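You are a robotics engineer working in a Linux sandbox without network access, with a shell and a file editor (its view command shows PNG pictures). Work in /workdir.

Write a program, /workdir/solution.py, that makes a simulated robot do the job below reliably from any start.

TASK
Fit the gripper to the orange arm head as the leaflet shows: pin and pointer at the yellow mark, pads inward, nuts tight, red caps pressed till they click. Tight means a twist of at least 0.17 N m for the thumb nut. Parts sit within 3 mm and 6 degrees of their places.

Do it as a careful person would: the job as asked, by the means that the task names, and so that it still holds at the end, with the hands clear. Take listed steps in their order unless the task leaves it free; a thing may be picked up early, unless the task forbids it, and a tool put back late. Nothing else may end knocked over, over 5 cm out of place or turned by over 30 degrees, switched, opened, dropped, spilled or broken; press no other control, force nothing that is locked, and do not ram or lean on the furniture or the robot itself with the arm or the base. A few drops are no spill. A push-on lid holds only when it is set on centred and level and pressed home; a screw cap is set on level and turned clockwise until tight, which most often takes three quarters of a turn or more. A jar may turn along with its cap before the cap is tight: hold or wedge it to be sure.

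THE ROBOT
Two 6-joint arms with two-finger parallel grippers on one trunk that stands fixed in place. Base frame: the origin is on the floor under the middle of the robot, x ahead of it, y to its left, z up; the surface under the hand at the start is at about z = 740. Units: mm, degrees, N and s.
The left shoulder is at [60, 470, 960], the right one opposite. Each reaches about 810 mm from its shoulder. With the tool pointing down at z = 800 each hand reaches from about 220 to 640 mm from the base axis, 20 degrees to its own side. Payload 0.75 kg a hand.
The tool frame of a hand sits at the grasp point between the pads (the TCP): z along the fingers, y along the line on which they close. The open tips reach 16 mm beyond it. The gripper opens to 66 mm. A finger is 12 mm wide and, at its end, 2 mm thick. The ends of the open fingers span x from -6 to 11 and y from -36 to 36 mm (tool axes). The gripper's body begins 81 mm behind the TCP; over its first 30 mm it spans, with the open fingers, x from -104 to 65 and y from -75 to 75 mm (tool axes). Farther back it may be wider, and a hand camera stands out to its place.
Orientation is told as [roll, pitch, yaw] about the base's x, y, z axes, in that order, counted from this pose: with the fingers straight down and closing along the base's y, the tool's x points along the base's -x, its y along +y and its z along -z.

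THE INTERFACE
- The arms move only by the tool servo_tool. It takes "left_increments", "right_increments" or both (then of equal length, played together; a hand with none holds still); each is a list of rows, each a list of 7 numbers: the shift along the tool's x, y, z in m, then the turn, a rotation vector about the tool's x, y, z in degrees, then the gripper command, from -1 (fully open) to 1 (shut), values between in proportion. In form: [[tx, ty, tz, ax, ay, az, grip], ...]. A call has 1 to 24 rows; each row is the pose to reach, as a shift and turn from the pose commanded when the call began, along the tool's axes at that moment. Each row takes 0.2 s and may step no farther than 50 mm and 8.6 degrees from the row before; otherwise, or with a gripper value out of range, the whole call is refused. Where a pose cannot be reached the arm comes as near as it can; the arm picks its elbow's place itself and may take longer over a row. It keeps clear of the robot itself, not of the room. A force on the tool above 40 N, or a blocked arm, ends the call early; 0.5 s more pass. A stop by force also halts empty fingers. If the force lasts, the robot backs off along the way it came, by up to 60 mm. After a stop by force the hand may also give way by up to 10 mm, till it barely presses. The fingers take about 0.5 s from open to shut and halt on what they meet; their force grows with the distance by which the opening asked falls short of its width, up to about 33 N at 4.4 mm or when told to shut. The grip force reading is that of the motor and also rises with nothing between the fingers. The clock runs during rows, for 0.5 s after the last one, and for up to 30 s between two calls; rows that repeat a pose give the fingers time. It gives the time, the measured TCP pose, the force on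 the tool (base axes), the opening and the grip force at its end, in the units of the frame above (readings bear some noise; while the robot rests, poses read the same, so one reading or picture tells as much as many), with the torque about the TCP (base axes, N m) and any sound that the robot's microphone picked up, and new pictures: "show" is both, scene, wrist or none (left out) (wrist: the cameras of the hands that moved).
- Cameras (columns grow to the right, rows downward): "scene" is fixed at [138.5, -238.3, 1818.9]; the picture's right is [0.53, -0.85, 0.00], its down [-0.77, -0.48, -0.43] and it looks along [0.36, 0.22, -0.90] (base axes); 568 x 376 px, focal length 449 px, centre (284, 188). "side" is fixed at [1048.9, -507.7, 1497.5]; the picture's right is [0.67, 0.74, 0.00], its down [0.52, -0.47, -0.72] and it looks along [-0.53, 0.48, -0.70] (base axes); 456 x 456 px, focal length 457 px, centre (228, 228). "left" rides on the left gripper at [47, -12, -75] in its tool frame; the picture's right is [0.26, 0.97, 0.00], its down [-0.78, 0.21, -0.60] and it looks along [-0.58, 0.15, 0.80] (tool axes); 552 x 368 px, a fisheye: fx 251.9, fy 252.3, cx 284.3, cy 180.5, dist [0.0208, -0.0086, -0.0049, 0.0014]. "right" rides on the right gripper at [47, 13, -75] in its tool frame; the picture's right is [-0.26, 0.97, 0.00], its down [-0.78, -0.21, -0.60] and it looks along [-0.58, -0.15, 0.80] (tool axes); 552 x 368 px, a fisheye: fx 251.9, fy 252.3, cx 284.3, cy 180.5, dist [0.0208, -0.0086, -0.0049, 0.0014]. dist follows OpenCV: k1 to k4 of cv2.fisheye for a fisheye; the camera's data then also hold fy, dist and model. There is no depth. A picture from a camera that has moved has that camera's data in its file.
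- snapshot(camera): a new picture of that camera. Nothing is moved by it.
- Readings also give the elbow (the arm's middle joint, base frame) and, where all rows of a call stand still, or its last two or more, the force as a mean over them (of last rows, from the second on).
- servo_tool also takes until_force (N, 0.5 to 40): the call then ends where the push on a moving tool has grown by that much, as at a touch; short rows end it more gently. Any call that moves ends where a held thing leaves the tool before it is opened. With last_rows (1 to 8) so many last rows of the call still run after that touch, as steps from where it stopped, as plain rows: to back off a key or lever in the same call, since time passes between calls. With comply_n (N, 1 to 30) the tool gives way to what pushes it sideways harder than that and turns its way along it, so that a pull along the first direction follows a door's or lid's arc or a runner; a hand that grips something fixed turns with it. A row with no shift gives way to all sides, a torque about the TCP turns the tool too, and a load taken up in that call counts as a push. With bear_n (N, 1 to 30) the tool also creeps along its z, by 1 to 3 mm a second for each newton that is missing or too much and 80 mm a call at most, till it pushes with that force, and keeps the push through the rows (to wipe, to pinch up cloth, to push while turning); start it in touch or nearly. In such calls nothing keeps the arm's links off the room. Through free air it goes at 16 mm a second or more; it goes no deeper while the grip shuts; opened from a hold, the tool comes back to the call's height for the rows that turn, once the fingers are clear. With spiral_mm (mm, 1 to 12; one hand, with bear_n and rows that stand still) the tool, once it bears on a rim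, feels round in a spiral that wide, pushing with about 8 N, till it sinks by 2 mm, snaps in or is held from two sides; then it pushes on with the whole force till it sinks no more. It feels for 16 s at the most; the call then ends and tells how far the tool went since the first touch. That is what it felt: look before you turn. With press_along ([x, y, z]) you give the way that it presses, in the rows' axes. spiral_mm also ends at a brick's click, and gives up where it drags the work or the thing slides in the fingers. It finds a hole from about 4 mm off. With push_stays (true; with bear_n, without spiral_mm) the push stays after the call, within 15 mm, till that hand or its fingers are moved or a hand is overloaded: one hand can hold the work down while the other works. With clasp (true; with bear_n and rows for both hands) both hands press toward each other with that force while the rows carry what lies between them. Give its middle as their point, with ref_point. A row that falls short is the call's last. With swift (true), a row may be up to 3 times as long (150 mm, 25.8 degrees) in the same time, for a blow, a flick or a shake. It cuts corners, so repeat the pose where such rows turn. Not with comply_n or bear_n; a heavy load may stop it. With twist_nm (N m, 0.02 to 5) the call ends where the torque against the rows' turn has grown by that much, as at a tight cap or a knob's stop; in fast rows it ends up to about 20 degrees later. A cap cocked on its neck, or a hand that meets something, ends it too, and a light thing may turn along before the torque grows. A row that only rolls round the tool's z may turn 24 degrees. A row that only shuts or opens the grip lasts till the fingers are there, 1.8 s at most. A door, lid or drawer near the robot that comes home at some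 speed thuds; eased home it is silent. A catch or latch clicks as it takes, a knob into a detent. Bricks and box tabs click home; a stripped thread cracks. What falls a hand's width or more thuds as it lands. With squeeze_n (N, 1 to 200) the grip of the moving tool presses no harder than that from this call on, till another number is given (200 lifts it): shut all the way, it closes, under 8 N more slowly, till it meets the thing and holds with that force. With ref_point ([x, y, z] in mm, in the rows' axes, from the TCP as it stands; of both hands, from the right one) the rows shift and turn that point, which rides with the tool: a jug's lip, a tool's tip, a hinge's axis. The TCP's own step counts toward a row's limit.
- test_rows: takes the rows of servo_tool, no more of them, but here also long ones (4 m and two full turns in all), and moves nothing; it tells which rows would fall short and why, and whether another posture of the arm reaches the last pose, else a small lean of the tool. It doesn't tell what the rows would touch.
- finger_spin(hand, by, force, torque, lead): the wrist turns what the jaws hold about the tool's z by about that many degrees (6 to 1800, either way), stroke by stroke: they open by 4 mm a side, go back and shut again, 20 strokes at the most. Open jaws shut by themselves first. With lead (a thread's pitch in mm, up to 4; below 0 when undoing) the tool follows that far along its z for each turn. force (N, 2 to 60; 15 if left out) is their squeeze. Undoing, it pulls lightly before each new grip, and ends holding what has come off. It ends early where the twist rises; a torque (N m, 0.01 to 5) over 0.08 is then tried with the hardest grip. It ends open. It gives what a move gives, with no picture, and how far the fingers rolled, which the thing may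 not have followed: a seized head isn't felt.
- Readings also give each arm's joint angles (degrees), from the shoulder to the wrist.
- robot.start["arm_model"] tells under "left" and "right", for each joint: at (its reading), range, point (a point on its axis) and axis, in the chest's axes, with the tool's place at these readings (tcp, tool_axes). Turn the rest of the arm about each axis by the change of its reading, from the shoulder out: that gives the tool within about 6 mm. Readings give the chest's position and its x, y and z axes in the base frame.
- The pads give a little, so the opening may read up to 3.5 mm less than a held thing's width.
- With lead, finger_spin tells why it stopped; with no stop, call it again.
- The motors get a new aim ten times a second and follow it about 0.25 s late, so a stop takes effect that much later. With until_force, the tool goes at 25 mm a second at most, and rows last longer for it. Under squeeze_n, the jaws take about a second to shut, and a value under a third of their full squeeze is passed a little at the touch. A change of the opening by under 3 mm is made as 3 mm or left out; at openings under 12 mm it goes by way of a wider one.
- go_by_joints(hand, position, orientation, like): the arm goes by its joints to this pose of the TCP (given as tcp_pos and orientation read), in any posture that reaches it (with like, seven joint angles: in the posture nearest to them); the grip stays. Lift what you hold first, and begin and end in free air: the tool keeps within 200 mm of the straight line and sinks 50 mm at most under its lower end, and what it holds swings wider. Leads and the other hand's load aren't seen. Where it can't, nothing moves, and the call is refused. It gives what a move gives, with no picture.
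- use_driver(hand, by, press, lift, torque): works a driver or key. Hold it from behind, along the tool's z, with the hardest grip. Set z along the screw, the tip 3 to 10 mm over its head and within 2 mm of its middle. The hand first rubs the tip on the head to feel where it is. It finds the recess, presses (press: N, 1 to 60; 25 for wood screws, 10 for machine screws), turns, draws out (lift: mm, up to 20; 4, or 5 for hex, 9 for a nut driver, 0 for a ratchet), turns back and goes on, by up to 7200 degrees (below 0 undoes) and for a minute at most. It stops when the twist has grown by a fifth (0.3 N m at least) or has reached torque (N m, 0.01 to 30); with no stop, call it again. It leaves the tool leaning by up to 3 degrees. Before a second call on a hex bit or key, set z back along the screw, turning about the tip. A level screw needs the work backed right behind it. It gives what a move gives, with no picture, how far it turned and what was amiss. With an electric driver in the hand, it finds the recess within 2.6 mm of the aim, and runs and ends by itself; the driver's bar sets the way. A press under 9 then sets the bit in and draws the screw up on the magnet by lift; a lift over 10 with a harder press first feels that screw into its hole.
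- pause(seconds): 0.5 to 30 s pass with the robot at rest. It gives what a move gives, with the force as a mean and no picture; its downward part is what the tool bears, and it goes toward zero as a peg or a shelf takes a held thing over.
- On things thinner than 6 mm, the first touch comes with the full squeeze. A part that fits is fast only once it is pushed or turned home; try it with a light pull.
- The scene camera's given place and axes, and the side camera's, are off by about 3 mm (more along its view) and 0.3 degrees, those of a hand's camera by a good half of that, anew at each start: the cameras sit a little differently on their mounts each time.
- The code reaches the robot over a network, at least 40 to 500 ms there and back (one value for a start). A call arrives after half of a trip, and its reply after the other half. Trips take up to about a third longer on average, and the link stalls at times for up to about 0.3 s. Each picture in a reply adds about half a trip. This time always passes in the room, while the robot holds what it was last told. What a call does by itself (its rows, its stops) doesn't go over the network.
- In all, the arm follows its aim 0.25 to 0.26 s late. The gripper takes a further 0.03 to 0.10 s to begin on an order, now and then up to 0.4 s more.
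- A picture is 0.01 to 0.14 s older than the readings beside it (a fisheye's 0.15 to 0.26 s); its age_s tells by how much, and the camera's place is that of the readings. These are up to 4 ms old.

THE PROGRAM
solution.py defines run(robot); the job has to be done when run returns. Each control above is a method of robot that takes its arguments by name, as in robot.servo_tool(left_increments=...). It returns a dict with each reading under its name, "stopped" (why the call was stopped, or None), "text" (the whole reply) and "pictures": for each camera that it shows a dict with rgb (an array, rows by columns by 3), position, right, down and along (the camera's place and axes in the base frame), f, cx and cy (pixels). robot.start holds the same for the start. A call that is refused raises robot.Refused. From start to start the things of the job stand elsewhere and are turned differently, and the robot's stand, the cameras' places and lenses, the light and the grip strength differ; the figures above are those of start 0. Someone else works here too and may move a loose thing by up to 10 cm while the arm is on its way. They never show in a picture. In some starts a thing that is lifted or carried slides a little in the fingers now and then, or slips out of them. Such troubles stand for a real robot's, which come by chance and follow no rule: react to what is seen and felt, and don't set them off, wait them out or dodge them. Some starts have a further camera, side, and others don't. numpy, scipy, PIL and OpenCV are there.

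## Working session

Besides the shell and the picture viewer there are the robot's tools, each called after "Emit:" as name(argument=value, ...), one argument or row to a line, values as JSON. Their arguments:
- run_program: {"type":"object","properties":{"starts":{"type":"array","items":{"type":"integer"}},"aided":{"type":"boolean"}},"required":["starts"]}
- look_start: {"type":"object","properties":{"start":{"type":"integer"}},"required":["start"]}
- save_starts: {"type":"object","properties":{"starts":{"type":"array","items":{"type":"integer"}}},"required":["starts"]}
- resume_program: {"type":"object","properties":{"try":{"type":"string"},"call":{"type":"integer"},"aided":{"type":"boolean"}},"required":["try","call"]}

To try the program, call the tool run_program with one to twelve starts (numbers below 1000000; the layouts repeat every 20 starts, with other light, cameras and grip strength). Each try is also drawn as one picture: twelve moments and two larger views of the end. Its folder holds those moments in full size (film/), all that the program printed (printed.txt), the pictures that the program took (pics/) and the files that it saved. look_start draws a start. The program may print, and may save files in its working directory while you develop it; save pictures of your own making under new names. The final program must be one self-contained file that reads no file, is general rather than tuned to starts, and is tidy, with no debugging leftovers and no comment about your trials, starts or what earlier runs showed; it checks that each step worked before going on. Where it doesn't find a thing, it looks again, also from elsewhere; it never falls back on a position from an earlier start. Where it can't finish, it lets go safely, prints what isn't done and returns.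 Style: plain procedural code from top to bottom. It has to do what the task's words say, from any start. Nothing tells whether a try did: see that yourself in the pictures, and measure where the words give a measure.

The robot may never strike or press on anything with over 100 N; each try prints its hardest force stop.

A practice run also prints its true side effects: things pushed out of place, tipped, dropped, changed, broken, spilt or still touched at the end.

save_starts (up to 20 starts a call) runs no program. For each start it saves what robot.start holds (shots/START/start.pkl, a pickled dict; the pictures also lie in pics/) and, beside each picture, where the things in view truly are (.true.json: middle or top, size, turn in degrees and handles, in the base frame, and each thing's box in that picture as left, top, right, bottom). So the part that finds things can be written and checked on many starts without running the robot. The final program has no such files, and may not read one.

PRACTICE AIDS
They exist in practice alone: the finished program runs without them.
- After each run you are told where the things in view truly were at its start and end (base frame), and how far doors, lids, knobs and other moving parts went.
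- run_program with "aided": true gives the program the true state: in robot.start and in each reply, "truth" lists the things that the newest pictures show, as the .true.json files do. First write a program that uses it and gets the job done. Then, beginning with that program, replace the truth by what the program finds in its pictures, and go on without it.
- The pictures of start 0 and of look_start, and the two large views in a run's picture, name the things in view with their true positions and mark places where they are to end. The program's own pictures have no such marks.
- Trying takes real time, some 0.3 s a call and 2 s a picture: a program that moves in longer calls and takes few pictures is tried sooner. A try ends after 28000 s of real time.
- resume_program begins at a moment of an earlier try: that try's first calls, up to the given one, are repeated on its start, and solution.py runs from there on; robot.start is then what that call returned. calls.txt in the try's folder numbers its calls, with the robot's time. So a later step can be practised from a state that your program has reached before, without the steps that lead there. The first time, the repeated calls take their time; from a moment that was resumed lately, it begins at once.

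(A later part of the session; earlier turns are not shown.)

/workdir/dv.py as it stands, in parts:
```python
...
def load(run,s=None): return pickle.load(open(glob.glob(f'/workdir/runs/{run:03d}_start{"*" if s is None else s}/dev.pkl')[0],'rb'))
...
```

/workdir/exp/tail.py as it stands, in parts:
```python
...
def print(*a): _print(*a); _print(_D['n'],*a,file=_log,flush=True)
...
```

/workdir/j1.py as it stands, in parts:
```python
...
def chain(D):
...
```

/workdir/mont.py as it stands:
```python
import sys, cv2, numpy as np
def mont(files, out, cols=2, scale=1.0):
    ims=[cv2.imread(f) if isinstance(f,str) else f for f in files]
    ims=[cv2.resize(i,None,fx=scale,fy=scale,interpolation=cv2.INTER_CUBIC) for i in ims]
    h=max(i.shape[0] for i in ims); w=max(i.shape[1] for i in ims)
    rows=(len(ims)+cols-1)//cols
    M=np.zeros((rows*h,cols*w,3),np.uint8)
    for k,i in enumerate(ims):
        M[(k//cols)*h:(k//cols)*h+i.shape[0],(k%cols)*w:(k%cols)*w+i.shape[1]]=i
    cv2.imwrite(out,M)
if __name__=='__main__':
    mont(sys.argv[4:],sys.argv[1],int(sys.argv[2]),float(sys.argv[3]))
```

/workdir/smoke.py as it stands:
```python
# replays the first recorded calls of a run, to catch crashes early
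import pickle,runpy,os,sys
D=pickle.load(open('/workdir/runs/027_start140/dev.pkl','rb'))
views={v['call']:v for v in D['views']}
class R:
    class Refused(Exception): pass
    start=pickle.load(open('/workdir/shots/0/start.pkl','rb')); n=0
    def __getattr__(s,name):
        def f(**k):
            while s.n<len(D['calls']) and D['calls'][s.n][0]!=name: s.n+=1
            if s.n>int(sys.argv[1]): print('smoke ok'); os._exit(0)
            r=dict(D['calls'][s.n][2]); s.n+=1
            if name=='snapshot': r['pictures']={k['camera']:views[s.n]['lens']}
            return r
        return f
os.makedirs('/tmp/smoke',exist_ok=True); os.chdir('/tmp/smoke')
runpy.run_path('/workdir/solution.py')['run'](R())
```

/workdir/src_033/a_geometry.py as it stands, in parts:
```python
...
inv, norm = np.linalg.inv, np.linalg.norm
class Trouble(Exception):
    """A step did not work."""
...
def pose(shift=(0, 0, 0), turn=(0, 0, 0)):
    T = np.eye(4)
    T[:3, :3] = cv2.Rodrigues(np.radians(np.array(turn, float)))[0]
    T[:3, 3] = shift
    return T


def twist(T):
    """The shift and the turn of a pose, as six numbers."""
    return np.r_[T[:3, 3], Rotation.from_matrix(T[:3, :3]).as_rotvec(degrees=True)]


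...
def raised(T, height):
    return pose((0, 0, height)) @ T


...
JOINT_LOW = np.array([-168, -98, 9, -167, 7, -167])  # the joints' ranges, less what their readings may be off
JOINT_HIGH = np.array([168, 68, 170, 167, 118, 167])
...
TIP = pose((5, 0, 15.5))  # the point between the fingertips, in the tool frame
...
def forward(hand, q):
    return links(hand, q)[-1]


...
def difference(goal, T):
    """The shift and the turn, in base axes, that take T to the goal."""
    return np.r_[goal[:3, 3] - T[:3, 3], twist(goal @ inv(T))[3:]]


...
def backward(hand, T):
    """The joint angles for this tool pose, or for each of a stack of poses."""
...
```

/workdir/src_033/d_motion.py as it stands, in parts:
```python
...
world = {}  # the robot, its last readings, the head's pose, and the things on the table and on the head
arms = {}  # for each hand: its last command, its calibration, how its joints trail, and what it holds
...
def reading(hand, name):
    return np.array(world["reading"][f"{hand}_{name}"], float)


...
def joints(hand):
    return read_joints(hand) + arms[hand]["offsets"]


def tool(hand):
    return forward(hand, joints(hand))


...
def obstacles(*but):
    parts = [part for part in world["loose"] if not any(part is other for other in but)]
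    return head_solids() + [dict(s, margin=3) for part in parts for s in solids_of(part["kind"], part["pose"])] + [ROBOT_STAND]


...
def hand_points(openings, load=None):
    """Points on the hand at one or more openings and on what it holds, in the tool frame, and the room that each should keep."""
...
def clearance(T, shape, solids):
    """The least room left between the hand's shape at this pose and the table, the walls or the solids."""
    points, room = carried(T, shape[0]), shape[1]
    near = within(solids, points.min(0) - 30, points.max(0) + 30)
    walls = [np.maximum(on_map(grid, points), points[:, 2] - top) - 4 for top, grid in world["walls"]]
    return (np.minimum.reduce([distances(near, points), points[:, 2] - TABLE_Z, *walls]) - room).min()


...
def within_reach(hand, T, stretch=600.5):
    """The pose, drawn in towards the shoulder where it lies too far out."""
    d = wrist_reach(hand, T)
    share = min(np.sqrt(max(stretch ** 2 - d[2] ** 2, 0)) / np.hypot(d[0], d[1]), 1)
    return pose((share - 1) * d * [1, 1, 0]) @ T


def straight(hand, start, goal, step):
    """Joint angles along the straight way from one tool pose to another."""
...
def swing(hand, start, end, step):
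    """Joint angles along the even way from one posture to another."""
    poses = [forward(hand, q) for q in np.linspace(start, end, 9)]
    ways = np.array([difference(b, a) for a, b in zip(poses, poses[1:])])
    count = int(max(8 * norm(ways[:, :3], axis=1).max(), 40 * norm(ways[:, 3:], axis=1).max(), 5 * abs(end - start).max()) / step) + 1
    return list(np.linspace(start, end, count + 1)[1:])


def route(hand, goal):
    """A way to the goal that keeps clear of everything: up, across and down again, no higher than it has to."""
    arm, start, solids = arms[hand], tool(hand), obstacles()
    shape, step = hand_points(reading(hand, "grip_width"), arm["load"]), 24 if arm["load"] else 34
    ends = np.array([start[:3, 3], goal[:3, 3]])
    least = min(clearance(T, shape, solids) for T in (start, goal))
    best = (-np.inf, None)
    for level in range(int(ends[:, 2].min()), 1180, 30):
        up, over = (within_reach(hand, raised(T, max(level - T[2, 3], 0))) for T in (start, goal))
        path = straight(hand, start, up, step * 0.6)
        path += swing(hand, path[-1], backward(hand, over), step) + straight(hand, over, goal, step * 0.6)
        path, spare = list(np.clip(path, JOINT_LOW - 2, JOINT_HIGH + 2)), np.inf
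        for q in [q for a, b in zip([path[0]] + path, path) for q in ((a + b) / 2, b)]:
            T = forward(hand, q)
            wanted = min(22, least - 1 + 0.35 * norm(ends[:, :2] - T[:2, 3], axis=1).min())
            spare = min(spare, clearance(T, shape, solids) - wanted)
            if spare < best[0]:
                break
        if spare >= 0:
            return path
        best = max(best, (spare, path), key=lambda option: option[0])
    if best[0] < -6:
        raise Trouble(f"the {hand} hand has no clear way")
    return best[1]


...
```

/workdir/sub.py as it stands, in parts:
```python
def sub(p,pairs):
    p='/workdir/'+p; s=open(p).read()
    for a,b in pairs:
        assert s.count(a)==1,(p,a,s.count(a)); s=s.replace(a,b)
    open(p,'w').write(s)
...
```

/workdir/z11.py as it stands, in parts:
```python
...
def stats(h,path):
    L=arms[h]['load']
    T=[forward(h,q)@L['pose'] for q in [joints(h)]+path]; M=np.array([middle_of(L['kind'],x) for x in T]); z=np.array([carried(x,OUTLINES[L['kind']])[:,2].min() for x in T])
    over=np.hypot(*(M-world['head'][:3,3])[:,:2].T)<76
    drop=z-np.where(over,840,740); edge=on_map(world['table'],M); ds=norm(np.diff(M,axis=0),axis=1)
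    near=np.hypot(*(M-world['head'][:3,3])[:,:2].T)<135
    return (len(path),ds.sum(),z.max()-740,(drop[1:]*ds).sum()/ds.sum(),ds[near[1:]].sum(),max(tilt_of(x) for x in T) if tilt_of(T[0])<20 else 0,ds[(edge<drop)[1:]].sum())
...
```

```bash
cd /workdir && sed -n 290,560p src/f_job.py
```

```text
    depth = DEPTH[kind]
    for _ in range(3):
        lower(hand, place, min(height_above(hand, place) - 0.5, depth + 3))
        if off_centre(hand, place) < 1 or height_above(hand, place) < depth + 2:
            break
    if height_above(hand, place) > depth + 8 or off_centre(hand, place) > 4:
        return False
    height = lower(hand, place, depth - 2, 2.5)
    if kind == "nut":
        return off_centre(hand, place) < 1.7 and start_thread(hand, place)
    if height > depth - 4.5 and off_centre(hand, place) < 3.5:
        height = lower(hand, place, height - 1.5, 4)
    return height < depth - 4 and off_centre(hand, place) < 3.5


def slide_home(hand, place):
    """Take a part that has gone in down to its seat, pushing a little harder where it sticks. Tells whether it got there."""
    height, push, most = height_above(hand, place), 2, 4 if arms[hand]["load"]["kind"] == "finger" else 8
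    while height > 1.5 and push <= most and off_centre(hand, place) < 4.5:
        before, height = height, lower(hand, place, max(height - 9, -1), push)
        push += 2 * (before - height < 1.5)
    return abs(lower(hand, place, height, 0)) < 4 and off_centre(hand, place) < 4.5


def insert(hand, seat):
    """Put the held part into its seat; a nut only onto its stud. Where it lands on the rim, lift it and try again nearby."""
    kind, world["clicked"] = arms[hand]["load"]["kind"], False
    for aim in [(0, 0)] * 3 + [(1, 0), (-1, 0), (0, 1), (0, -1), (0, 0), (-1.6, -1), (1.6, 1), (1.6, -1), (-1.6, 1)]:
        place = pose((*aim, 0)) @ align(hand, seat)
        if enter(hand, place) and (kind == "nut" or slide_home(hand, place)):
            return
        lower(hand, tool(hand) @ arms[hand]["load"]["pose"], DEPTH[kind] + HOVER - height_above(hand, place), 0)
    raise Trouble(f"the {kind} does not go into its seat")


# ---------------------------------------------------------------- turning a nut
# The tool leans, so it swings round the stud's axis, stroke by stroke. Once the nut is tight, the fingers slip over its
# twelve corners, and the twist rises and falls every 30 degrees.

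PITCH = 1.25
TIGHT = 0.17 + 0.11  # N m: the twist asked for, and what the joints' friction adds to the reading


def turn(hand, place, angle, push=0.0):
    """Swing the tool clockwise round the stud, following the thread. Gives the twist that it holds at the end."""
    T, axis = tool(hand), pose(place[:3, 3])
    poses = [axis @ pose((0, 0, -step * PITCH / 360), (0, 0, -step)) @ inv(axis) @ T for step in range(8, angle + 1, 8)]
    follow(hand, [backward(hand, within_reach(hand, T, 603)) for T in poses], False, push)
    return reading(hand, "torque")[2]


def start_thread(hand, place):
    """Give the held nut its first turn, and try it with a light pull. Tells whether it stays on its stud."""
    turn(hand, place, FIRST_TURN, 2)
    start = tool(hand)
    glide(hand, raised(start, 4), 2, free=False, push=-3)
    if (tool(hand) - start)[2, 3] > 2.5 and holding(hand):
        return False
    glide(hand, start, free=False)
    return True


def longest_stroke(hand, place):
    """The tool's yaws and its lean for the longest clockwise stroke that this hand can make on a nut."""
    heading = np.degrees(np.arctan2(*(place[:3, 3] - shoulder(hand))[1::-1]))
    solids, shape, best = obstacles(), hand_points(34), ([], 0)
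    for lean in (0, 8, 16, 24, 31, 38):
        yaws = []
        for yaw in np.arange(heading + 88, heading - 89, -8):
            T = tool_at(place[:3, 3] + [0, 0, 12], yaw, lean)
            yaws = yaws + [yaw] if strain(hand, raised(T, DEPTH["nut"])) < 6 and clearance(T, shape, solids) > 1.5 else []
            if len(yaws) > len(best[0]) + 2 * (lean > 16):
                best = (yaws, lean)
    return best


def tighten(seat):
    """Screw down the nut that stands on this stud till it takes the twist asked for."""
    strokes = {hand: longest_stroke(hand, world["head"] @ seat) for hand in HANDS}
    hand = max(HANDS, key=lambda hand: len(strokes[hand][0]))
    yaws, lean = strokes[hand]
    stroke = 8 * (len(yaws) - 1)
    if stroke < 40:
        raise Trouble("no hand can turn the nut")
    above = tool_at((world["head"] @ seat)[:3, 3] + [0, 0, 48], yaws[len(yaws) // 2], lean)
    grip(hand, 34, 1)
    travel(hand, above)
    score, nut, head = locate(look(hand), "nut", seat, (7, 3.5, 0))
    place, left = (head, np.clip((nut - seat)[2, 3], 0, 8)) if score > 0.55 else (world["head"], 7)
    place, way, tight = place @ seat, yaws[len(yaws) // 2::-1], False
    glide(hand, tool_at(place[:3, 3] + [0, 0, 12 + left], way[0], lean), 5)
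    while not tight and left > -4:
        poses = [tool_at(place[:3, 3] + [0, 0, 12 + max(left, 0)], yaw, lean) for yaw in way]
        follow(hand, [backward(hand, T) for T in poses])
        settle(hand, poses[-1], within=1.5, tries=2)
        grip(hand, 0, 3)
        if abs(reading(hand, "grip_width") - 23) > 3:
            break
        twists = [turn(hand, place, 8) for _ in range(4 if left < 2 else 0)]
        tight = max(twists, default=0) > TIGHT
        turn(hand, place, min(stroke - 8 * len(twists), 32 if tight else stroke), 2 if left > 6 else 0)
        grip(hand, 34, 2)
        left, way = left - stroke * PITCH / 360, yaws[::-1]
    grip(hand, 34, 1)
    glide(hand, raised(tool(hand), 40), 6)
    score, nut, _ = inspect(hand, "nut", seat, (0, 3.5, 7))
    if not tight or score < 0.55 or (nut - seat)[2, 3] > 2:
        raise Trouble("the nut is not tight")


# ---------------------------------------------------------------- pressing a cap

def press_cap(seat):
    """Press the cap that stands on this post with the shut fingertips, ever harder, till it clicks."""
    if world["clicked"]:
        return
    place, solids = dict(pose=raised(world["head"] @ seat, -3), ground=None), [dict(s, margin=1.5) for s in head_solids()]
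    ways = [dict(tool=tool_at((0, 0, 17), 0, lean) @ pose((-4.9, 0, 0)), width=0, lean=lean) for lean in range(12, 73, 6)]
    cost, stand, hand = min(((*best_stand(hand, "cap", place, way, solids), hand) for hand in HANDS for way in ways),
                            key=lambda option: option[0])
    if not np.isfinite(cost):
        raise Trouble("no hand can press the cap")
    wait = pose(standoff(stand, hand_points(0), solids) + [0, 0, 6]) @ stand
    grip(hand, 0, 3)
    travel(hand, wait)
    score, cap, head = locate(look(hand), "cap", seat, (1, 4, 7))
    if score > 0.25:
        stand = raised(head @ inv(world["head"]) @ stand, 3 + np.clip((cap - seat)[2, 3], 0, 8))
        glide(hand, raised(stand, 8), 5)
        settle(hand, raised(stand, 6), within=1.2, tries=3)
        glide(hand, stand, 2, free=False)
        for force in (6, 11, 16, 21, 25):
            if not world["clicked"]:
                follow(hand, [backward(hand, raised(stand, -1))] * 4, False, np.linspace(force - 4, force, 4))
        glide(hand, raised(stand, 8), 2)
        glide(hand, wait, 5)
    score, cap, _ = inspect(hand, "cap", seat, (0, 4, 8))
    if score < 0.55 and not world["clicked"]:
        recover(hand, "cap")
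        persist(bring, "cap", seat)
    if not world["clicked"] or score < 0.55 or (cap - seat)[2, 3] > 3:
        raise Trouble("the cap has not clicked home")


# ---------------------------------------------------------------- the job

def check_seat(hand, kind, seat):
    """See that the part which this hand has just left sits in its seat; a nut only on its stud."""
    score, T, _ = inspect(hand, kind, seat, (7, 3.5) if kind == "nut" else np.arange(0, DEPTH[kind] + 2, 4))
    if score < 0.55:
        recover(hand, kind)
        raise Trouble(f"the {kind} does not show in its seat")
    if kind not in ("nut", "cap") and norm((T - seat)[:3, 3]) > 3.5:
        world["loose"].append(dict(kind=kind, pose=world["head"] @ T, ground=None, sure=1.0))
        raise Trouble(f"the {kind} is not down in its seat")


def bring(kind, seat):
    """Take a part of this kind to its seat, by way of other places if need be."""
    for world["detours"] in range(6):
        part, move = choose(kind, seat)
        hand, place = move["hand"], move["end"] @ inv(move["grasp"]["tool"])
        world["tried"].append((hand, move["grasp"]["lean"]))
        take(part, move)
        if move["ground"]:
            set_down(hand, place, move["ground"])
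            world["tried"].pop()
            continue
        try:
            insert(hand, inv(world["head"]) @ place)
        except Trouble:
            if holding(hand) or off_centre(hand, place) > 10:
                raise
        let_go(hand)
        return check_seat(hand, kind, seat)
    raise Trouble(f"the {kind} does not get to its seat")


def free_hands():
    """After a step that did not work: set down what the hands still hold, and look for what they have lost."""
    for hand in HANDS:
        load = arms[hand]["load"]
        if holding(hand):
            put_aside(hand)
        elif load:
            arms[hand]["load"] = None
            recover(hand, load["kind"])


def persist(step, *arguments, tries=3):
    """Do a step, and do it again where it does not work."""
    for attempt in range(1, tries + 1):
        try:
            free_hands()
            return step(*arguments)
        except (Trouble, world["robot"].Refused) as trouble:
            if attempt == tries or isinstance(trouble, Missing):
                raise
            print(f"Trying again: {trouble}")


def begin(robot):
    world.update(robot=robot, reading=robot.start, greens={}, head=None, fitted=[], loose=[], fallen=set(), walls=[],
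                 searches=1, clicked=False)
    for hand in HANDS:
        mount = pose((47.15, -12.5 * SIDE[hand], -75.4), twist(inv(read_pose(hand)) @ camera_pose(robot.start["pictures"][hand]))[3:])
        arms[hand] = {"given mount": mount, "mount": mount, "offsets": np.zeros(6), "load": None, "opening": 66.0}
    for hand in HANDS:
        take_over(hand)


def survey():
    """Find the head, calibrate both arms on it, and map the table and the parts."""
    views = [look("scene")]
    score, head = find_head(views[0])
    for hand in HANDS:
        if score < 0.5:
            score, head = best_of([(score, head)] + [find_head(view) for view in overview(hand, 1)])
    if score < 0.5:
        raise Trouble("the arm head was not found")
    world.update(head=head, sightings=[], calibration=np.r_[head[:3, 3], yaw_of(head), np.zeros(24)])
    world["first guess"] = world["calibration"].copy()
    for hand in HANDS:
        calibrate(hand)
        views += overview(hand, 0)
    world["table"], world["walls"] = map_table(views, head_solids())
    for view in views[1:]:
        note_parts(view)


def fit_part(kind, seat):
    world.update(tried=[], doubts=[])
    persist(bring, kind, seat, tries=7)
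    if kind in ("nut", "cap"):
        persist(tighten if kind == "nut" else press_cap, seat)
    world["fitted"].append((kind, seat))


def withdraw(hand):
    """Set down what this hand holds, and take it to its rest."""
    if holding(hand):
        put_aside(hand)
    arms[hand]["load"] = None
    park(hand)


def run(robot):
    begin(robot)
    try:
        persist(survey)
        for kind, seat in STEPS:
            fit_part(kind, seat)
    except (Trouble, robot.Refused) as trouble:
        print(f"Not done: {', '.join(kinds_left())} ({trouble})")
    for hand in HANDS:
        try:
            withdraw(hand)
        except (Trouble, robot.Refused) as trouble:
            print(f"The {hand} hand is not at its rest ({trouble})")
```

```bash
cd /workdir && cat > z12.py <<'EOF'
from dv import *
import collections
from z11 import stats
why=collections.Counter()
def between(start,goal,step,other=False):
    way = difference(goal @ TIP, start @ TIP)
    if other: way[3:]*=1-360/max(norm(way[3:]),1e-6)
    count = int(max(norm(way[:3]) / step, norm(way[3:]) * 4 / step)) + 1
    return [pose((start @ TIP)[:3, 3] + share * way[:3], share * way[3:]) @ pose(turn=twist(start)[3:]) @ inv(TIP) for share in np.arange(0, count + 1) / count]
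def low_route(hand,goal,other=False):
    start,solids,shape=tool(hand),obstacles(),hand_points(reading(hand,'grip_width'),arms[hand]['load'])
    least=min(clearance(T,shape,solids) for T in (start,goal)); poses=between(start,goal,12,other); ends=np.array([start[:3,3],goal[:3,3]])
    lifts=[]
    for T in poses:
        wanted=min(22,least-1+0.35*norm(ends[:,:2]-T[:2,3],axis=1).min())
        lifts.append(next((h for h in range(0,250,6) if clearance(within_reach(hand,raised(T,h)),shape,solids)>=wanted),250))
    lifts=np.array(lifts,float)
    for _ in range(len(lifts)**2): lifts[1:-1]=np.maximum(lifts[1:-1],(lifts[:-2]+lifts[2:])/2)
    P=[raised(T,h) for T,h in zip(poses,lifts)]
    P=[start]+P[2:-1:2]+[goal]
    path=np.array([q for a,b in zip(P,P[1:]) for q in straight(hand,a,b,25)])
    if lifts.max()>=250: why[other,'high']+=1; return
    if not ((JOINT_LOW-2<path)&(path<JOINT_HIGH+2)).all(): why[other,'lim%s'%np.nonzero(~((JOINT_LOW-2<path)&(path<JOINT_HIGH+2)).all(0))[0]]+=1; return
    if abs(np.diff(np.r_[[joints(hand)],path],axis=0)).max()>15: why[other,'jump']+=1; return
    return list(path)
if __name__=='__main__':
  S=pickle.load(open('carries.pkl','rb'))
  for s in S:
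    world.update(s['w']); world.update(s['base']); arms.update(s['a']); world['reading']=s['reading']; h=s['hand']; k=arms[h]['load']['kind']
    new=low_route(h,s['goal'])
    if new is None:
        n2=low_route(h,s['goal'],True); old=route(h,s['goal'])
        print(k,h,'turn',difference(s['goal'],tool(h))[3:].round(0),'q0',joints(h).round(0),'q1',backward(h,s['goal']).round(0),'lean',arms[h]['load']['lean'],'old',np.round(stats(h,old)), 'other', None if n2 is None else np.round(stats(h,n2)))
  print(why)
EOF
export OMP_NUM_THREADS=1; time python z12.py
```

```text
plate left turn [  1.  -1. 153.] q0 [ 31.  58.  54. -16.  95. 150.] q1 [ 39.  45.  53.  26.  64. -59.] lean 30 old [ 66. 495. 206. 122. 194.  35.   0.] other [ 35. 319. 165. 102. 144.   1.   0.]
body left turn [   0.    0. -148.] q0 [  20.   54.   57.  -14.   41. -153.] q1 [19. 52. 61. 23. 87. 44.] lean -30 old [ 58. 360.  88.  49.   0.  36.   0.] other [ 36. 265.  50.  42.   0.   1.   0.]
finger right turn [ 1.  1. 93.] q0 [ 20.  41.  90. -77.  17.  92.] q1 [ 36.  48.  42.  41.  65. -63.] lean 48 old [ 44. 635. 233. 175. 157.  13.  75.] other None
cap left turn [   0.    1. -120.] q0 [ 72.  65.  47. -81.  83. 111.] q1 [  26.   61.   41.   80.   78. -100.] lean 78 old [ 75. 807. 396. 193. 807.  60. 328.] other None
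cap left turn [   3.    2. -119.] q0 [ 71.  62.  47. -75.  80. 107.] q1 [ 27.  59.  39.  70.  76. -94.] lean 72 old [ 68. 689. 369. 180. 689.  52. 212.] other None
plate left turn [  0.  -1. 170.] q0 [ 32.  23. 115.  -6.  46. 136.] q1 [ 45.  43.  54.   4.  80. -46.] lean 6 old [ 55. 419. 184. 130. 169.   6.  66.] other [ 32. 295. 165.  96. 155.   0.   0.]
finger right turn [  0.   1. 121.] q0 [ 50.  35. 101. -62.  56. 124.] q1 [ 43.  45.  45.  39.  59. -57.] lean 48 old [ 49. 570. 236. 157. 189.  30.   0.] other None
cap left turn [  -1.    2. -140.] q0 [ 73.  53.  61. -66.  87. 114.] q1 [  25.   50.   54.   66.   85. -102.] lean 66 old [ 73. 674. 368. 180. 674.  60. 157.] other None
ring left turn [  0.  -0. 174.] q0 [24. 37. 89. -0. 72. -1.] q1 [  49.   48.   50.   -6.   65. -160.] lean -18 old [ 56. 521. 178. 122. 199.  15.  14.] other [ 31. 366. 164.  87. 170.   0.   0.]
finger right turn [ 0.  0. 86.] q0 [  42.   26.  120. -102.   28.  132.] q1 [ 36.  47.  43.  41.  64. -63.] lean 48 old [ 46. 518. 237. 166. 182.  18.  14.] other None
cap left turn [   1.    3. -115.] q0 [ 71.  63.  44. -74.  80. 106.] q1 [ 27.  55.  46.  72.  71. -95.] lean 72 old [ 67. 689. 368. 179. 689.  50. 160.] other None
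finger right turn [  -1.   -2. -170.] q0 [ 46.  39.  80. -10.  77. 150.] q1 [ 43.  52.  23.  13.  93. -45.] lean 18 old [ 60. 399. 236. 159. 154.  20. 195.] other [ 32. 264. 208. 111. 191.   1.  16.]
cap right turn [-1.  0. 90.] q0 [  61.   35.  109. -121.   55.  150.] q1 [ 25.  59.  43.  78.  77. -99.] lean 78 old [ 77. 733. 369. 185. 733.  52. 188.] other None
finger right turn [  -1.   -1. -176.] q0 [ 40.  47.  76. -32.  94. 143.] q1 [ 37.  47.  42.  41.  64. -62.] lean 48 old [ 65. 611. 237. 154. 203.  50. 151.] other None
cap left turn [   1.    2. -120.] q0 [ 72.  65.  47. -80.  83. 111.] q1 [  26.   58.   45.   79.   77. -101.] lean 78 old [ 75. 804. 397. 195. 804.  59. 324.] other None
cap left turn [   1.    1. -120.] q0 [ 71.  65.  46. -81.  83. 111.] q1 [ 25.  60.  41.  80.  78. -99.] lean 78 old [ 75. 804. 398. 196. 804.  59. 337.] other None
plate left turn [  1.  -0. 179.] q0 [  5.  19. 124. -10.  38. 104.] q1 [ 38.  44.  52.   5.  81. -54.] lean 6 old [ 52. 553. 186. 143. 164.   5. 131.] other [ 31. 400. 165. 101. 138.   0.   0.]
finger right turn [ -0.  -0. 141.] q0 [  42.   64.   43.  -33.   41. -129.] q1 [44. 45. 79. 41. 75. 55.] lean -42 old [ 64. 562. 108.  64.   0.  53. 117.] other None
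cap left turn [   0.    1. -145.] q0 [ 66.  54.  60. -64.  89. 115.] q1 [  18.   53.   47.   66.   89. -100.] lean 66 old [ 73. 666. 368. 180. 666.  62. 146.] other None
cap right turn [  -0.    1. -106.] q0 [  17.   60.   57.   38.   93. -132.] q1 [ 62.  48.  46. -29.  46.  41.] lean 48 old [ 56. 670. 268. 177. 237.  33.  95.] other None
cap left turn [   1.    0. -120.] q0 [ 71.  65.  46. -81.  82. 110.] q1 [ 26.  61.  40.  80.  78. -99.] lean 78 old [ 75. 800. 399. 197. 800.  59. 336.] other None
body left turn [  1.   1. 163.] q0 [ 32.  60.  56. -65.  43.  91.] q1 [  19.   58.   61.   17.  113. -162.] lean 54 old [ 77. 584. 150.  74.   0.  75.   0.] other None
body left turn [  -1.   -1. -167.] q0 [  25.   52.   69.  -16.   25. -156.] q1 [14. 53. 66.  9. 97. 12.] lean -36 old [ 63. 614. 150.  85.   0.  36.   0.] other [ 33. 361. 110.  80.   0.   1.   0.]
cap left turn [  -0.    1. -120.] q0 [ 71.  62.  47. -74.  80. 107.] q1 [ 26.  60.  39.  73.  77. -95.] lean 72 old [ 69. 701. 370. 180. 701.  55. 213.] other None
cap left turn [   0.    1. -145.] q0 [ 73.  57.  53. -64.  92. 113.] q1 [  24.   50.   53.   66.   86. -103.] lean 66 old [ 74. 675. 369. 180. 675.  62. 169.] other None
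cap left turn [   3.    4. -135.] q0 [ 70.  58.  55. -72.  87. 114.] q1 [ 22.  55.  46.  69.  84. -99.] lean 72 old [ 76. 764. 400. 200. 764.  57. 340.] other None
plate left turn [ -0.  -1. 174.] q0 [ 34.  34.  95.   6.  47. 126.] q1 [ 49.  35.  93.  -5.  56. -38.] lean -6 old [ 44. 144.  56.  47.   0.   5.   0.] other [32. 88. 34. 31.  0.  0.  0.]
washer right turn [  -1.   -1. -115.] q0 [ 17.  63.  49.  18.  36. 150.] q1 [ 60.  57.  57. -22.  95. -36.] lean -36 old [ 85. 785. 219. 154. 171.  44. 278.] other None
cap left turn [   0.    1. -135.] q0 [ 70.  58.  55. -72.  87. 113.] q1 [ 21.  57.  42.  72.  86. -99.] lean 72 old [ 77. 770. 399. 198. 770.  61. 343.] other None
plate left turn [ -0.  -0. 147.] q0 [ 28.  32. 105. -15.  70. 160.] q1 [ 39.  45.  53.  25.  65. -59.] lean 30 old [ 64. 603. 209. 135. 199.  36. 195.] other [ 36. 401. 164.  99. 146.   0.   0.]
cap left turn [   1.   -0. -120.] q0 [ 72.  64.  47. -80.  82. 110.] q1 [  25.   60.   42.   80.   78. -100.] lean 78 old [ 75. 804. 399. 197. 804.  59. 249.] other None
cap left turn [   2.    3. -140.] q0 [ 73.  53.  61. -66.  87. 115.] q1 [  25.   49.   54.   65.   85. -102.] lean 66 old [ 72. 672. 369. 181. 672.  58. 149.] other None
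finger right turn [  -1.   -1. -165.] q0 [ 42.  46.  75. -21.  96. 152.] q1 [ 26.  45.  43.  38.  74. -68.] lean 42 old [ 67. 510. 236. 147. 216.  52. 296.] other [ 33. 332. 208. 112. 178.   1.   0.]
cap left turn [  -1.    1. -115.] q0 [ 71.  62.  45. -74.  80. 105.] q1 [ 27.  55.  47.  75.  71. -97.] lean 72 old [ 68. 697. 371. 182. 697.  52. 187.] other None
plate left turn [  0.  -0. 179.] q0 [  5.  19. 125.  -9.  38. 103.] q1 [ 38.  43.  52.   5.  81. -53.] lean 6 old [ 52. 552. 188. 144. 163.   5. 131.] other [ 31. 397. 164. 100. 151.   0.   0.]
finger right turn [  1.  -0. 140.] q0 [  42.   64.   42.  -31.   42. -131.] q1 [44. 45. 78. 42. 75. 55.] lean -42 old [ 64. 554. 107.  64.   0.  53. 115.] other None
cap left turn [  -0.    1. -145.] q0 [ 66.  54.  60. -64.  89. 115.] q1 [  18.   53.   48.   66.   88. -101.] lean 66 old [ 74. 672. 370. 181. 672.  61. 156.] other None
cap left turn [  -1.    1. -120.] q0 [ 71.  62.  48. -74.  80. 107.] q1 [ 26.  60.  39.  73.  77. -94.] lean 72 old [ 72. 756. 396. 196. 756.  53. 294.] other None
body left turn [  0.   0. 164.] q0 [ 31.  56.  61. -57.  42.  85.] q1 [  19.   53.   67.   16.  106. -162.] lean 48 old [ 72. 571. 149.  83.   0.  65.   0.] other None
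cap left turn [   3.    4. -150.] q0 [ 72.  53.  57. -58.  90. 114.] q1 [ 26.  49.  49.  56.  89. -99.] lean 60 old [ 68. 565. 337. 162. 565.  56. 105.] other None
Counter({(True, 'lim[4 5]'): 17, (False, 'lim[5]'): 14, (False, 'jump'): 14, (False, 'lim[3 5]'): 8, (True, 'lim[1 4 5]'): 6, (True, 'lim[4]'): 4, (False, 'lim[4 5]'): 2, (True, 'jump'): 2, (False, 'lim[1 4 5]'): 2})
real	1m20.809s
user	1m20.582s
sys	0m0.117s
```

```bash
cd /workdir && cat > z13.py <<'EOF'
from dv import *
import collections
from z11 import stats
why=collections.Counter()
def between(start,goal,step,other=False):
    way = difference(goal @ TIP, start @ TIP)
    if other: way[3:]*=1-360/max(norm(way[3:]),1e-6)
    count = int(max(norm(way[:3]) / step, norm(way[3:]) * 4 / step)) + 1
    return [pose((start @ TIP)[:3, 3] + share * way[:3], share * way[3:]) @ pose(turn=twist(start)[3:]) @ inv(TIP) for share in np.arange(0, count + 1) / count]
def low_route(hand,goal,mode):
    start,solids,shape=tool(hand),obstacles(),hand_points(reading(hand,'grip_width'),arms[hand]['load'])
    least=min(clearance(T,shape,solids) for T in (start,goal)); ends=np.array([start[:3,3],goal[:3,3]])
    poses=between(start,goal,12,mode==1) if mode<2 else [start]+[forward(hand,q) for q in swing(hand,joints(hand),backward(hand,within_reach(hand,goal)),12)]
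    if mode==3:
        tips=np.linspace((start@TIP)[:3,3],(goal@TIP)[:3,3],len(poses))
        poses=[pose(t-(T@TIP)[:3,3])@T for T,t in zip(poses,tips)]
    lifts=[]
    for T in poses:
        wanted=min(22,least-1+0.35*norm(ends[:,:2]-T[:2,3],axis=1).min())
        lifts.append(next((h for h in range(0,300,6) if clearance(within_reach(hand,raised(T,h)),shape,solids)>=wanted),300))
    lifts=np.array(lifts,float)
    for _ in range(len(lifts)**2): lifts[1:-1]=np.maximum(lifts[1:-1],(lifts[:-2]+lifts[2:])/2)
    P=[raised(T,h) for T,h in zip(poses,lifts)]
    P=[start]+P[2:-1:2]+[goal]
    path=np.array([q for a,b in zip(P,P[1:]) for q in straight(hand,a,b,25)])
    if lifts.max()>=300: why[mode,'high']+=1; return
    if not ((JOINT_LOW-2<path)&(path<JOINT_HIGH+2)).all(): why[mode,'lim%s'%np.nonzero(~((JOINT_LOW-2<path)&(path<JOINT_HIGH+2)).all(0))[0]]+=1; return
    if abs(np.diff(np.r_[[joints(hand)],path],axis=0)).max()>15: why[mode,'jump']+=1; return
    return list(path)
if __name__=='__main__':
  S=pickle.load(open('carries.pkl','rb'))
  for s in S:
    world.update(s['w']); world.update(s['base']); arms.update(s['a']); world['reading']=s['reading']; h=s['hand']; k=arms[h]['load']['kind']
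    new=low_route(h,s['goal'],0)
    if new is None and low_route(h,s['goal'],1) is None:
        old=route(h,s['goal']); f=lambda p: None if p is None else np.round(stats(h,p))
        print(k,h,'old',f(old), 'swing', f(low_route(h,s['goal'],2)),'swing-line',f(low_route(h,s['goal'],3)))
  print(why)
EOF
export OMP_NUM_THREADS=1; time python z13.py
```

```text
finger right old [ 44. 635. 233. 175. 157.  13.  75.] swing [ 38. 441. 205. 110. 136.  21.   0.] swing-line [ 38. 423. 204. 108. 135.  21.   0.]
cap left old [ 75. 807. 396. 193. 807.  60. 328.] swing [ 55. 432. 241. 132. 432.  85.  74.] swing-line [ 51. 323. 228. 116. 323.  85.  45.]
cap left old [ 68. 689. 369. 180. 689.  52. 212.] swing [ 49. 366. 242. 123. 366.  71.  18.] swing-line [ 46. 280. 228. 101. 280.  71.   0.]
finger right old [ 49. 570. 236. 157. 189.  30.   0.] swing [ 38. 365. 208. 106. 167.  35.   0.] swing-line [ 38. 362. 207. 110. 154.  35.   0.]
cap left old [ 73. 674. 368. 180. 674.  60. 157.] swing [ 55. 320. 242. 116. 320.  82.   0.] swing-line None
finger right old [ 46. 518. 237. 166. 182.  18.  14.] swing [ 43. 369. 208. 105. 161.  29.   0.] swing-line [ 43. 330. 207. 108. 163.  29.   0.]
cap left old [ 67. 689. 368. 179. 689.  50. 160.] swing [ 49. 368. 241. 121. 368.  70.  20.] swing-line [ 45. 280. 226. 102. 280.  70.   6.]
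cap right old [ 77. 733. 369. 185. 733.  52. 188.] swing [ 64. 487. 236. 135. 356.  84.   0.] swing-line [ 64. 335. 233. 126. 335.  84.  47.]
finger right old [ 65. 611. 237. 154. 203.  50. 151.] swing [ 45. 396. 206.  96. 181.  55.   0.] swing-line [ 45. 388. 206. 109. 164.  55.   0.]
cap left old [ 75. 804. 397. 195. 804.  59. 324.] swing [ 53. 418. 241. 132. 418.  85.  66.] swing-line [ 51. 313. 227. 114. 313.  85.  40.]
cap left old [ 75. 804. 398. 196. 804.  59. 337.] swing [ 53. 422. 241. 135. 422.  84.  72.] swing-line [ 50. 314. 226. 115. 314.  84.  41.]
finger right old [ 64. 562. 108.  64.   0.  53. 117.] swing [ 51. 381.  40.  29.   0.  50.   0.] swing-line [ 51. 377.  46.  35.   0.  50.   0.]
cap left old [ 73. 666. 368. 180. 666.  62. 146.] swing [ 54. 309. 242. 114. 309.  82.   0.] swing-line None
cap right old [ 56. 670. 268. 177. 237.  33.  95.] swing [ 37. 431. 234. 104. 214.  41.   0.] swing-line [ 37. 413. 232. 117. 183.  41.   0.]
cap left old [ 75. 800. 399. 197. 800.  59. 336.] swing [ 53. 419. 242. 135. 419.  84.  70.] swing-line [ 50. 312. 226. 117. 312.  84.  44.]
body left old [ 77. 584. 150.  74.   0.  75.   0.] swing [ 62. 367.  33.  28.   0.  81.   0.] swing-line [ 62. 331.  38.  31.   0.  81.   0.]
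cap left old [ 69. 701. 370. 180. 701.  55. 213.] swing [ 49. 375. 240. 127. 375.  74.  34.] swing-line [ 47. 298. 228. 109. 298.  74.  15.]
cap left old [ 74. 675. 369. 180. 675.  62. 169.] swing None swing-line None
cap left old [ 76. 764. 400. 200. 764.  57. 340.] swing [ 53. 358. 241. 121. 358.  81.  11.] swing-line [ 51. 307. 230. 111. 307.  81.   9.]
washer right old [ 85. 785. 219. 154. 171.  44. 278.] swing [ 56. 499. 160.  97. 214.  38.  68.] swing-line [ 56. 462. 127.  86.  54.  38.  75.]
cap left old [ 77. 770. 399. 198. 770.  61. 343.] swing [ 56. 369. 242. 127. 369.  85.  35.] swing-line [ 52. 302. 230. 111. 302.  85.  17.]
cap left old [ 75. 804. 399. 197. 804.  59. 249.] swing [ 53. 427. 242. 135. 427.  85.  71.] swing-line [ 51. 324. 230. 119. 324.  85.  45.]
cap left old [ 72. 672. 369. 181. 672.  58. 149.] swing None swing-line [ 50. 292. 237. 109. 292.  79.   0.]
cap left old [ 68. 697. 371. 182. 697.  52. 187.] swing [ 49. 377. 242. 124. 377.  73.  28.] swing-line [ 45. 285. 228. 104. 285.  73.  11.]
finger right old [ 64. 554. 107.  64.   0.  53. 115.] swing [ 51. 374.  35.  28.   0.  50.   0.] swing-line [ 51. 373.  40.  33.   0.  50.   0.]
cap left old [ 74. 672. 370. 181. 672.  61. 156.] swing [ 55. 305. 239. 113. 305.  82.   0.] swing-line [ 51. 284. 232. 108. 284.  82.   0.]
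cap left old [ 72. 756. 396. 196. 756.  53. 294.] swing [ 49. 382. 240. 126. 382.  75.  40.] swing-line [ 47. 294. 226. 106. 294.  75.  20.]
body left old [ 72. 571. 149.  83.   0.  65.   0.] swing [ 57. 331.  36.  27.   0.  70.   0.] swing-line [ 57. 309.  41.  31.   0.  70.   0.]
cap left old [ 68. 565. 337. 162. 565.  56. 105.] swing [ 52. 286. 242. 114. 286.  71.   0.] swing-line [ 48. 282. 242. 111. 282.  71.   0.]
Counter({(1, 'lim[4 5]'): 17, (0, 'lim[5]'): 14, (0, 'jump'): 14, (0, 'lim[3 5]'): 8, (1, 'lim[1 4 5]'): 6, (1, 'lim[4]'): 4, (3, 'lim[4]'): 3, (0, 'lim[4 5]'): 2, (1, 'jump'): 2, (0, 'lim[1 4 5]'): 2, (2, 'lim[4]'): 2})
real	2m24.788s
user	2m24.567s
sys	0m0.116s
```

```bash
cd /workdir && cat > /tmp/ed1.py <<'EOF'
from sub import *
p='src/d_motion.py'
between(p,'def straight(hand, start, goal, step):','def swing(hand, start, end, step):','''def between(start, goal, step, long_way=False):
    """Tool poses along the straight way from one to another, turning the short or the long way round."""
    way = difference(goal @ TIP, start @ TIP)
    way[3:] *= 1 - long_way * 360 / max(norm(way[3:]), 1e-6)
    count = int(max(norm(way[:3]) / step, norm(way[3:]) * 4 / step)) + 1
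    return [pose((start @ TIP)[:3, 3] + share * way[:3], share * way[3:]) @ pose(turn=twist(start)[3:]) @ inv(TIP)
            for share in np.arange(1, count + 1) / count]


def straight(hand, start, goal, step):
    """Joint angles along the straight way from one tool pose to another."""
    return [backward(hand, within_reach(hand, T)) for T in between(start, goal, step)]


''')
between(p,'def route(hand, goal):','# ---------------------------------------------------------------- moving','''def wanted_room(T, ends, rooms):
    """The room to keep at this pose; near the ends of a way, no more than they have themselves."""
    return min(22, *(rooms - 1 + 0.35 * norm(ends[:, :2, 3] - T[:2, 3], axis=1)))


def arches(hand, ends, rooms, shape, solids):
    """Low ways for a held part, arched over what lies between the ends; first those that do not tilt it."""
    start, goal = ends
    swung = [forward(hand, q) for q in swing(hand, joints(hand), backward(hand, within_reach(hand, goal)), 12)]
    for poses in (between(start, goal, 12), between(start, goal, 12, long_way=True), swung):
        lifts = np.zeros(len(poses) + 1)
        for i, T in enumerate(poses[:-1], 1):
            while lifts[i] < 300 and clearance(within_reach(hand, raised(T, lifts[i])), shape, solids) < wanted_room(T, ends, rooms):
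                lifts[i] += 6
        for _ in range(len(lifts) ** 2):
            lifts[1:-1] = np.maximum(lifts[1:-1], (lifts[:-2] + lifts[2:]) / 2)
        corners = [start, *map(raised, poses[1:-1:2], lifts[2:-1:2]), goal]
        path = np.array([joints(hand)] + [q for a, b in zip(corners, corners[1:]) for q in straight(hand, a, b, 25)])
        if lifts.max() < 300 and abs(np.diff(path, axis=0)).max() < 15 and ((JOINT_LOW - 4 < path) & (path < JOINT_HIGH + 4))[1:].all():
            yield path[1:]


def bridges(hand, ends, step):
    """Ways that go up, across and down again, ever higher."""
    start, goal = ends
    for level in range(int(ends[:, 2, 3].min()), 1180, 30):
        up, over = (within_reach(hand, raised(T, max(level - T[2, 3], 0))) for T in ends)
        path = straight(hand, start, up, step * 0.6)
        yield path + swing(hand, path[-1], backward(hand, over), step) + straight(hand, over, goal, step * 0.6)


def route(hand, goal):
    """A way to the goal that keeps clear of everything and is no higher than it has to be."""
    load, ends, solids = arms[hand]["load"], np.array([tool(hand), goal]), obstacles()
    shape = hand_points(reading(hand, "grip_width"), load)
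    rooms, best = np.array([clearance(T, shape, solids) for T in ends]), (-np.inf, None)
    for path in itertools.chain(arches(hand, ends, rooms, shape, solids) if load else (), bridges(hand, ends, 24 if load else 34)):
        path, spare = list(np.clip(path, JOINT_LOW - 2, JOINT_HIGH + 2)), np.inf
        for T in [forward(hand, q) for a, b in zip([path[0]] + path, path) for q in ((a + b) / 2, b)]:
            spare = min(spare, clearance(T, shape, solids) - wanted_room(T, ends, rooms.min()))
            if spare < best[0]:
                break
        if spare >= -2 * bool(load):
            return path
        best = max(best, (spare, path), key=lambda option: option[0])
    if best[0] < -6:
        raise Trouble(f"the {hand} hand has no clear way")
    return best[1]


''')
EOF
cat sub.py; python /tmp/ed1.py; ./b.sh full; cat > z14.py <<'EOF'
from dv import *
import collections, lib
from z11 import stats
S=pickle.load(open('carries.pkl','rb')); R=collections.defaultdict(list)
ob=lib.bridges; used=[0]
def br(*a):
    for p in ob(*a):
        used[0]=1; yield p
lib.bridges=br
for s in S[::int(sys.argv[1])]:
    world.update(s['w']); world.update(s['base']); arms.update(s['a']); world['reading']=s['reading']; h=s['hand']; k=arms[h]['load']['kind']
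    used[0]=0; t=time.time(); p=route(h,s['goal']); t=time.time()-t
    shape=hand_points(reading(h,'grip_width'),arms[h]['load']); sol=obstacles(); ends=np.array([tool(h),s['goal']]); rooms=np.array([clearance(T,shape,sol) for T in ends])
    Ts=[forward(h,q) for q in p]
    sp=min(clearance(T,shape,sol)-wanted_room(T,ends,rooms.min()) for T in Ts)
    R[k,used[0]].append(stats(h,p)+(t,sp,rooms[0],rooms[1],norm(difference(Ts[-1],s['goal']))))
print('kind bridge n | rows len top meandrop nearhead tilt nearedge t spare room0 room1 endmiss')
for k,v in sorted(R.items()): v=np.array(v); print(str(k).ljust(18),len(v),v.mean(0).round(1),'min',v.min(0)[8:11].round(1),'tmax',v[:,7].max().round(1))
EOF
export OMP_NUM_THREADS=1; time python z14.py 1
```

```text
def sub(p,pairs):
    p='/workdir/'+p; s=open(p).read()
    for a,b in pairs:
        assert s.count(a)==1,(p,a,s.count(a)); s=s.replace(a,b)
    open(p,'w').write(s)
def between(p,a,b,new):
    p='/workdir/'+p; s=open(p).read(); assert s.count(a)==1,(a,s.count(a)); i=s.index(a); j=s.index(b,i) if b else len(s)
    open(p,'w').write(s[:i]+new+s[j:])
kind bridge n | rows len top meandrop nearhead tilt nearedge t spare room0 room1 endmiss
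('body', 0)        34 [ 23.9 316.6 130.4  85.2 100.8   5.6  11.9   0.3   1.2  29.7  17.7   0. ] min [-1.5 18.  10.1] tmax 1.4
('cap', 0)         63 [ 36.8 443.3 234.3 136.5 281.6  25.1  35.6   1.6   0.3  19.3   6.3   0. ] min [-1.9  5.4  0.5] tmax 4.6
('finger', 0)      53 [ 23.9 335.6 182.4 101.4 145.2   5.5  37.5   0.4   1.   24.3  17.3   0. ] min [-1.2 11.1 10.7] tmax 3.8
('nut', 0)         53 [ 19.  319.1 167.2  97.7 156.5   1.4  39.3   0.5   0.5  22.1  14.8   0. ] min [-1.   8.8 11.4] tmax 2.4
('pin', 0)         24 [ 16.8 280.6 133.   65.  185.3   0.4   0.    0.1   0.7  25.5  11.9   0. ] min [-0.6 10.9  9.3] tmax 0.1
('plate', 0)       26 [ 24.2 319.5 151.4  94.7 135.8   1.1   1.3   0.3   0.8  25.6  15.4   0. ] min [-1.8 14.  11.8] tmax 0.8
('ring', 0)        24 [ 18.8 316.2 150.4  78.6 183.5   1.4  19.7   0.4   0.6  23.8  14.8   0. ] min [-1.3  8.5 12.7] tmax 1.1
('washer', 0)      55 [ 19.7 338.5 172.1 101.7 150.7   1.5  79.5   0.5   0.6  22.1  15.2   0. ] min [-1.9  9.   7.1] tmax 3.6
real	3m28.363s
user	3m28.044s
sys	0m0.160s
```

```bash
cd /workdir && cat > /tmp/ed2.py <<'EOF'
from sub import *
p='src/d_motion.py'
between(p,'def arches(hand, ends, rooms, shape, solids):','def bridges(hand, ends, step):','''def arches(hand, ends, rooms, shape, solids):
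    """Low ways for a held part, arched over what lies between the ends; first those that do not tilt it."""
    start, goal = ends
    swung = [forward(hand, q) for q in swing(hand, joints(hand), backward(hand, within_reach(hand, goal)), 12)]
    for poses in (between(start, goal, 12), between(start, goal, 12, long_way=True), swung):
        lifts = np.zeros(len(poses) + 1)
        for i, T in enumerate(poses[:-1], 1):
            wanted = wanted_room(T, ends, rooms) + 2
            while lifts[i] < 300 and clearance(within_reach(hand, raised(T, lifts[i])), shape, solids) < wanted:
                lifts[i] += 6
        for _ in range(len(lifts) ** 2):
            lifts[1:-1] = np.maximum(lifts[1:-1], (lifts[:-2] + lifts[2:]) / 2)
        corners = [raised(T, lifts[i]) for i, T in enumerate([start] + poses) if i % 2 or not 1 < i < len(poses) - 2]
        path = np.array([q for a, b in zip(corners, corners[1:]) for q in straight(hand, a, b, 25)])
        steady = abs(np.diff(path, axis=0, prepend=[joints(hand)])).max() < 15
        if steady and lifts.max() < 300 and ((JOINT_LOW - 4 < path) & (path < JOINT_HIGH + 4)).all():
            yield path


''')
sub(p,[('        if spare >= -2 * bool(load):\n','        if spare >= 0:\n')])
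EOF
python /tmp/ed2.py; ./b.sh full; export OMP_NUM_THREADS=1; (time python z14.py 2) & python -u smoke.py 30 | tail -3; wait
```

```text
smoke ok
kind bridge n | rows len top meandrop nearhead tilt nearedge t spare room0 room1 endmiss
('body', 0)        19 [ 23.9 338.1 150.5  96.7 127.3   2.8   9.3   0.3   1.6  30.   16.5   0. ] min [ 1.  18.5 10.4] tmax 1.3
('cap', 0)         32 [ 40.8 496.4 249.  147.2 305.2  22.3  77.8   1.6   0.8  20.3   6.2   0. ] min [-0.7  6.8  0.5] tmax 4.4
('finger', 0)      26 [ 25.5 350.1 165.3  94.9 128.7   3.5  31.5   0.4   1.7  24.2  19.4   0. ] min [ 0.  12.2 11.2] tmax 3.8
('nut', 0)         26 [ 20.2 327.3 172.   99.5 161.9   1.3  38.9   0.5   1.1  20.7  15.1   0. ] min [ 0.3  8.8 11.4] tmax 2.1
('pin', 0)         11 [ 16.7 262.1 129.2  64.5 176.5   0.5   0.    0.2   1.   23.6  11.9   0. ] min [ 1.  10.9  9.3] tmax 0.6
('plate', 0)       13 [ 26.9 308.6 156.1  95.5 140.7   2.4   0.    0.3   1.1  25.1  15.2   0. ] min [ 1.  14.  11.8] tmax 0.9
('ring', 0)        13 [ 21.3 313.  149.6  78.8 178.2   1.2  18.1   0.4   1.1  23.9  14.6   0. ] min [ 1.   8.5 12.7] tmax 0.9
('washer', 0)      26 [ 19.6 347.2 173.9 101.3 153.7   1.   90.3   0.4   1.1  22.3  15.1   0. ] min [ 0.2 10.4  7.1] tmax 1.7
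real	1m44.862s
user	1m44.616s
sys	0m0.116s
```

```bash
cd /workdir && head -12 dv.py && sed -i 's/import collections, lib/import collections/; s/^ob=lib.bridges/G=route.__globals__; ob=G["bridges"]/; s/^lib.bridges=br/G["bridges"]=br/' z14.py && export OMP_NUM_THREADS=1; time python z14.py 2
```

```text
exec(open('/workdir/lib.py').read())
import zlib,pickle,glob,sys,time
from mont import mont
np.set_printoptions(precision=2,suppress=True,linewidth=200)
NAME={'centring ring':'ring','index pin':'pin','adaptor plate':'plate','gripper body':'body','thick washer':'washer','gripper finger':'finger','thumb nut':'nut','lock cap':'cap'}
def tpose(t):
    k=NAME[t['name']]; return k,upright(*t['centre'][:2],t['foot_top_z'][0],t['yaw'])@pose({'body':(-6,0,0),'finger':(0,8,0)}.get(k,(0,0,0)))
def load(run,s=None): return pickle.load(open(glob.glob(f'/workdir/runs/{run:03d}_start{"*" if s is None else s}/dev.pkl')[0],'rb'))
def getview(D,i):
    v=D['views'][i]; w=make_view(v['lens'],v['pose'],v['green']); w.update({k:x for k,x in v.items()}); return w
def draw(v,model,T,others=(),im=None,s=1,col=(255,0,255),o=(0,0),sp=3):
    eye=carried(inv(T),v['pose'][:3,3]); P,_=edge_points(model,eye,sp*norm(eye)/v['lens']['f']); R=P-eye
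kind bridge n | rows len top meandrop nearhead tilt nearedge t spare room0 room1 endmiss
('body', 0)        17 [ 23.8 328.5 150.   94.5 131.9   3.    6.3   0.3   1.6  30.1  16.2   0. ] min [ 1.  18.5 10.4] tmax 1.3
('body', 1)        2 [ 25.  419.2 154.6 115.   88.    0.7  35.2   0.7   1.   28.8  19.3   0. ] min [ 1.  27.2 16.7] tmax 1.0
('cap', 0)         11 [ 24.8 328.7 191.1 105.1 188.8   8.5   0.    0.7   1.1  20.7   8.6   0. ] min [0.2 6.8 0.5] tmax 3.4
('cap', 1)         21 [ 49.1 584.3 279.3 169.3 366.2  29.6 118.5   2.2   0.6  20.1   5.    0. ] min [-0.7  7.1  1.5] tmax 4.8
('finger', 0)      24 [ 23.9 329.7 163.2  91.3 124.3   3.5  17.5   0.2   1.7  24.7  19.1   0. ] min [ 0.  12.2 11.2] tmax 1.5
('finger', 1)      2 [ 44.5 594.6 190.5 137.4 181.3   3.  199.6   2.7   1.   18.8  22.8   0. ] min [ 1.  12.7 15.4] tmax 3.9
('nut', 0)         23 [ 19.6 316.  172.6  97.7 162.6   1.4  21.1   0.4   1.1  20.2  14.9   0. ] min [ 0.3  8.8 11.4] tmax 2.2
('nut', 1)         3 [ 24.7 414.1 167.2 113.1 156.9   0.6 175.2   1.2   1.   24.2  16.7   0. ] min [ 1.  19.  14.6] tmax 1.7
('pin', 0)         11 [ 16.7 262.1 129.2  64.5 176.5   0.5   0.    0.2   1.   23.6  11.9   0. ] min [ 1.  10.9  9.3] tmax 0.6
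('plate', 0)       13 [ 26.9 308.6 156.1  95.5 140.7   2.4   0.    0.3   1.1  25.1  15.2   0. ] min [ 1.  14.  11.8] tmax 0.9
('ring', 0)        11 [ 21.3 314.9 149.6  77.4 177.5   1.2   1.6   0.3   1.1  24.7  14.7   0. ] min [ 1.   8.5 12.7] tmax 1.0
('ring', 1)        2 [ 21.5 302.1 149.8  86.2 182.3   1.2 108.7   0.9   1.   19.2  14.1   0. ] min [ 1.  17.8 14. ] tmax 0.9
('washer', 0)      23 [ 18.7 333.8 173.5  99.1 154.1   1.1  79.2   0.3   1.1  22.9  14.8   0. ] min [ 0.2 11.9  7.1] tmax 1.3
('washer', 1)      3 [ 26.3 449.9 177.1 118.  151.2   0.6 175.    1.4   1.4  17.6  17.    0. ] min [ 1.  10.4 14.9] tmax 1.8
real	1m48.441s
user	1m48.091s
sys	0m0.120s
```

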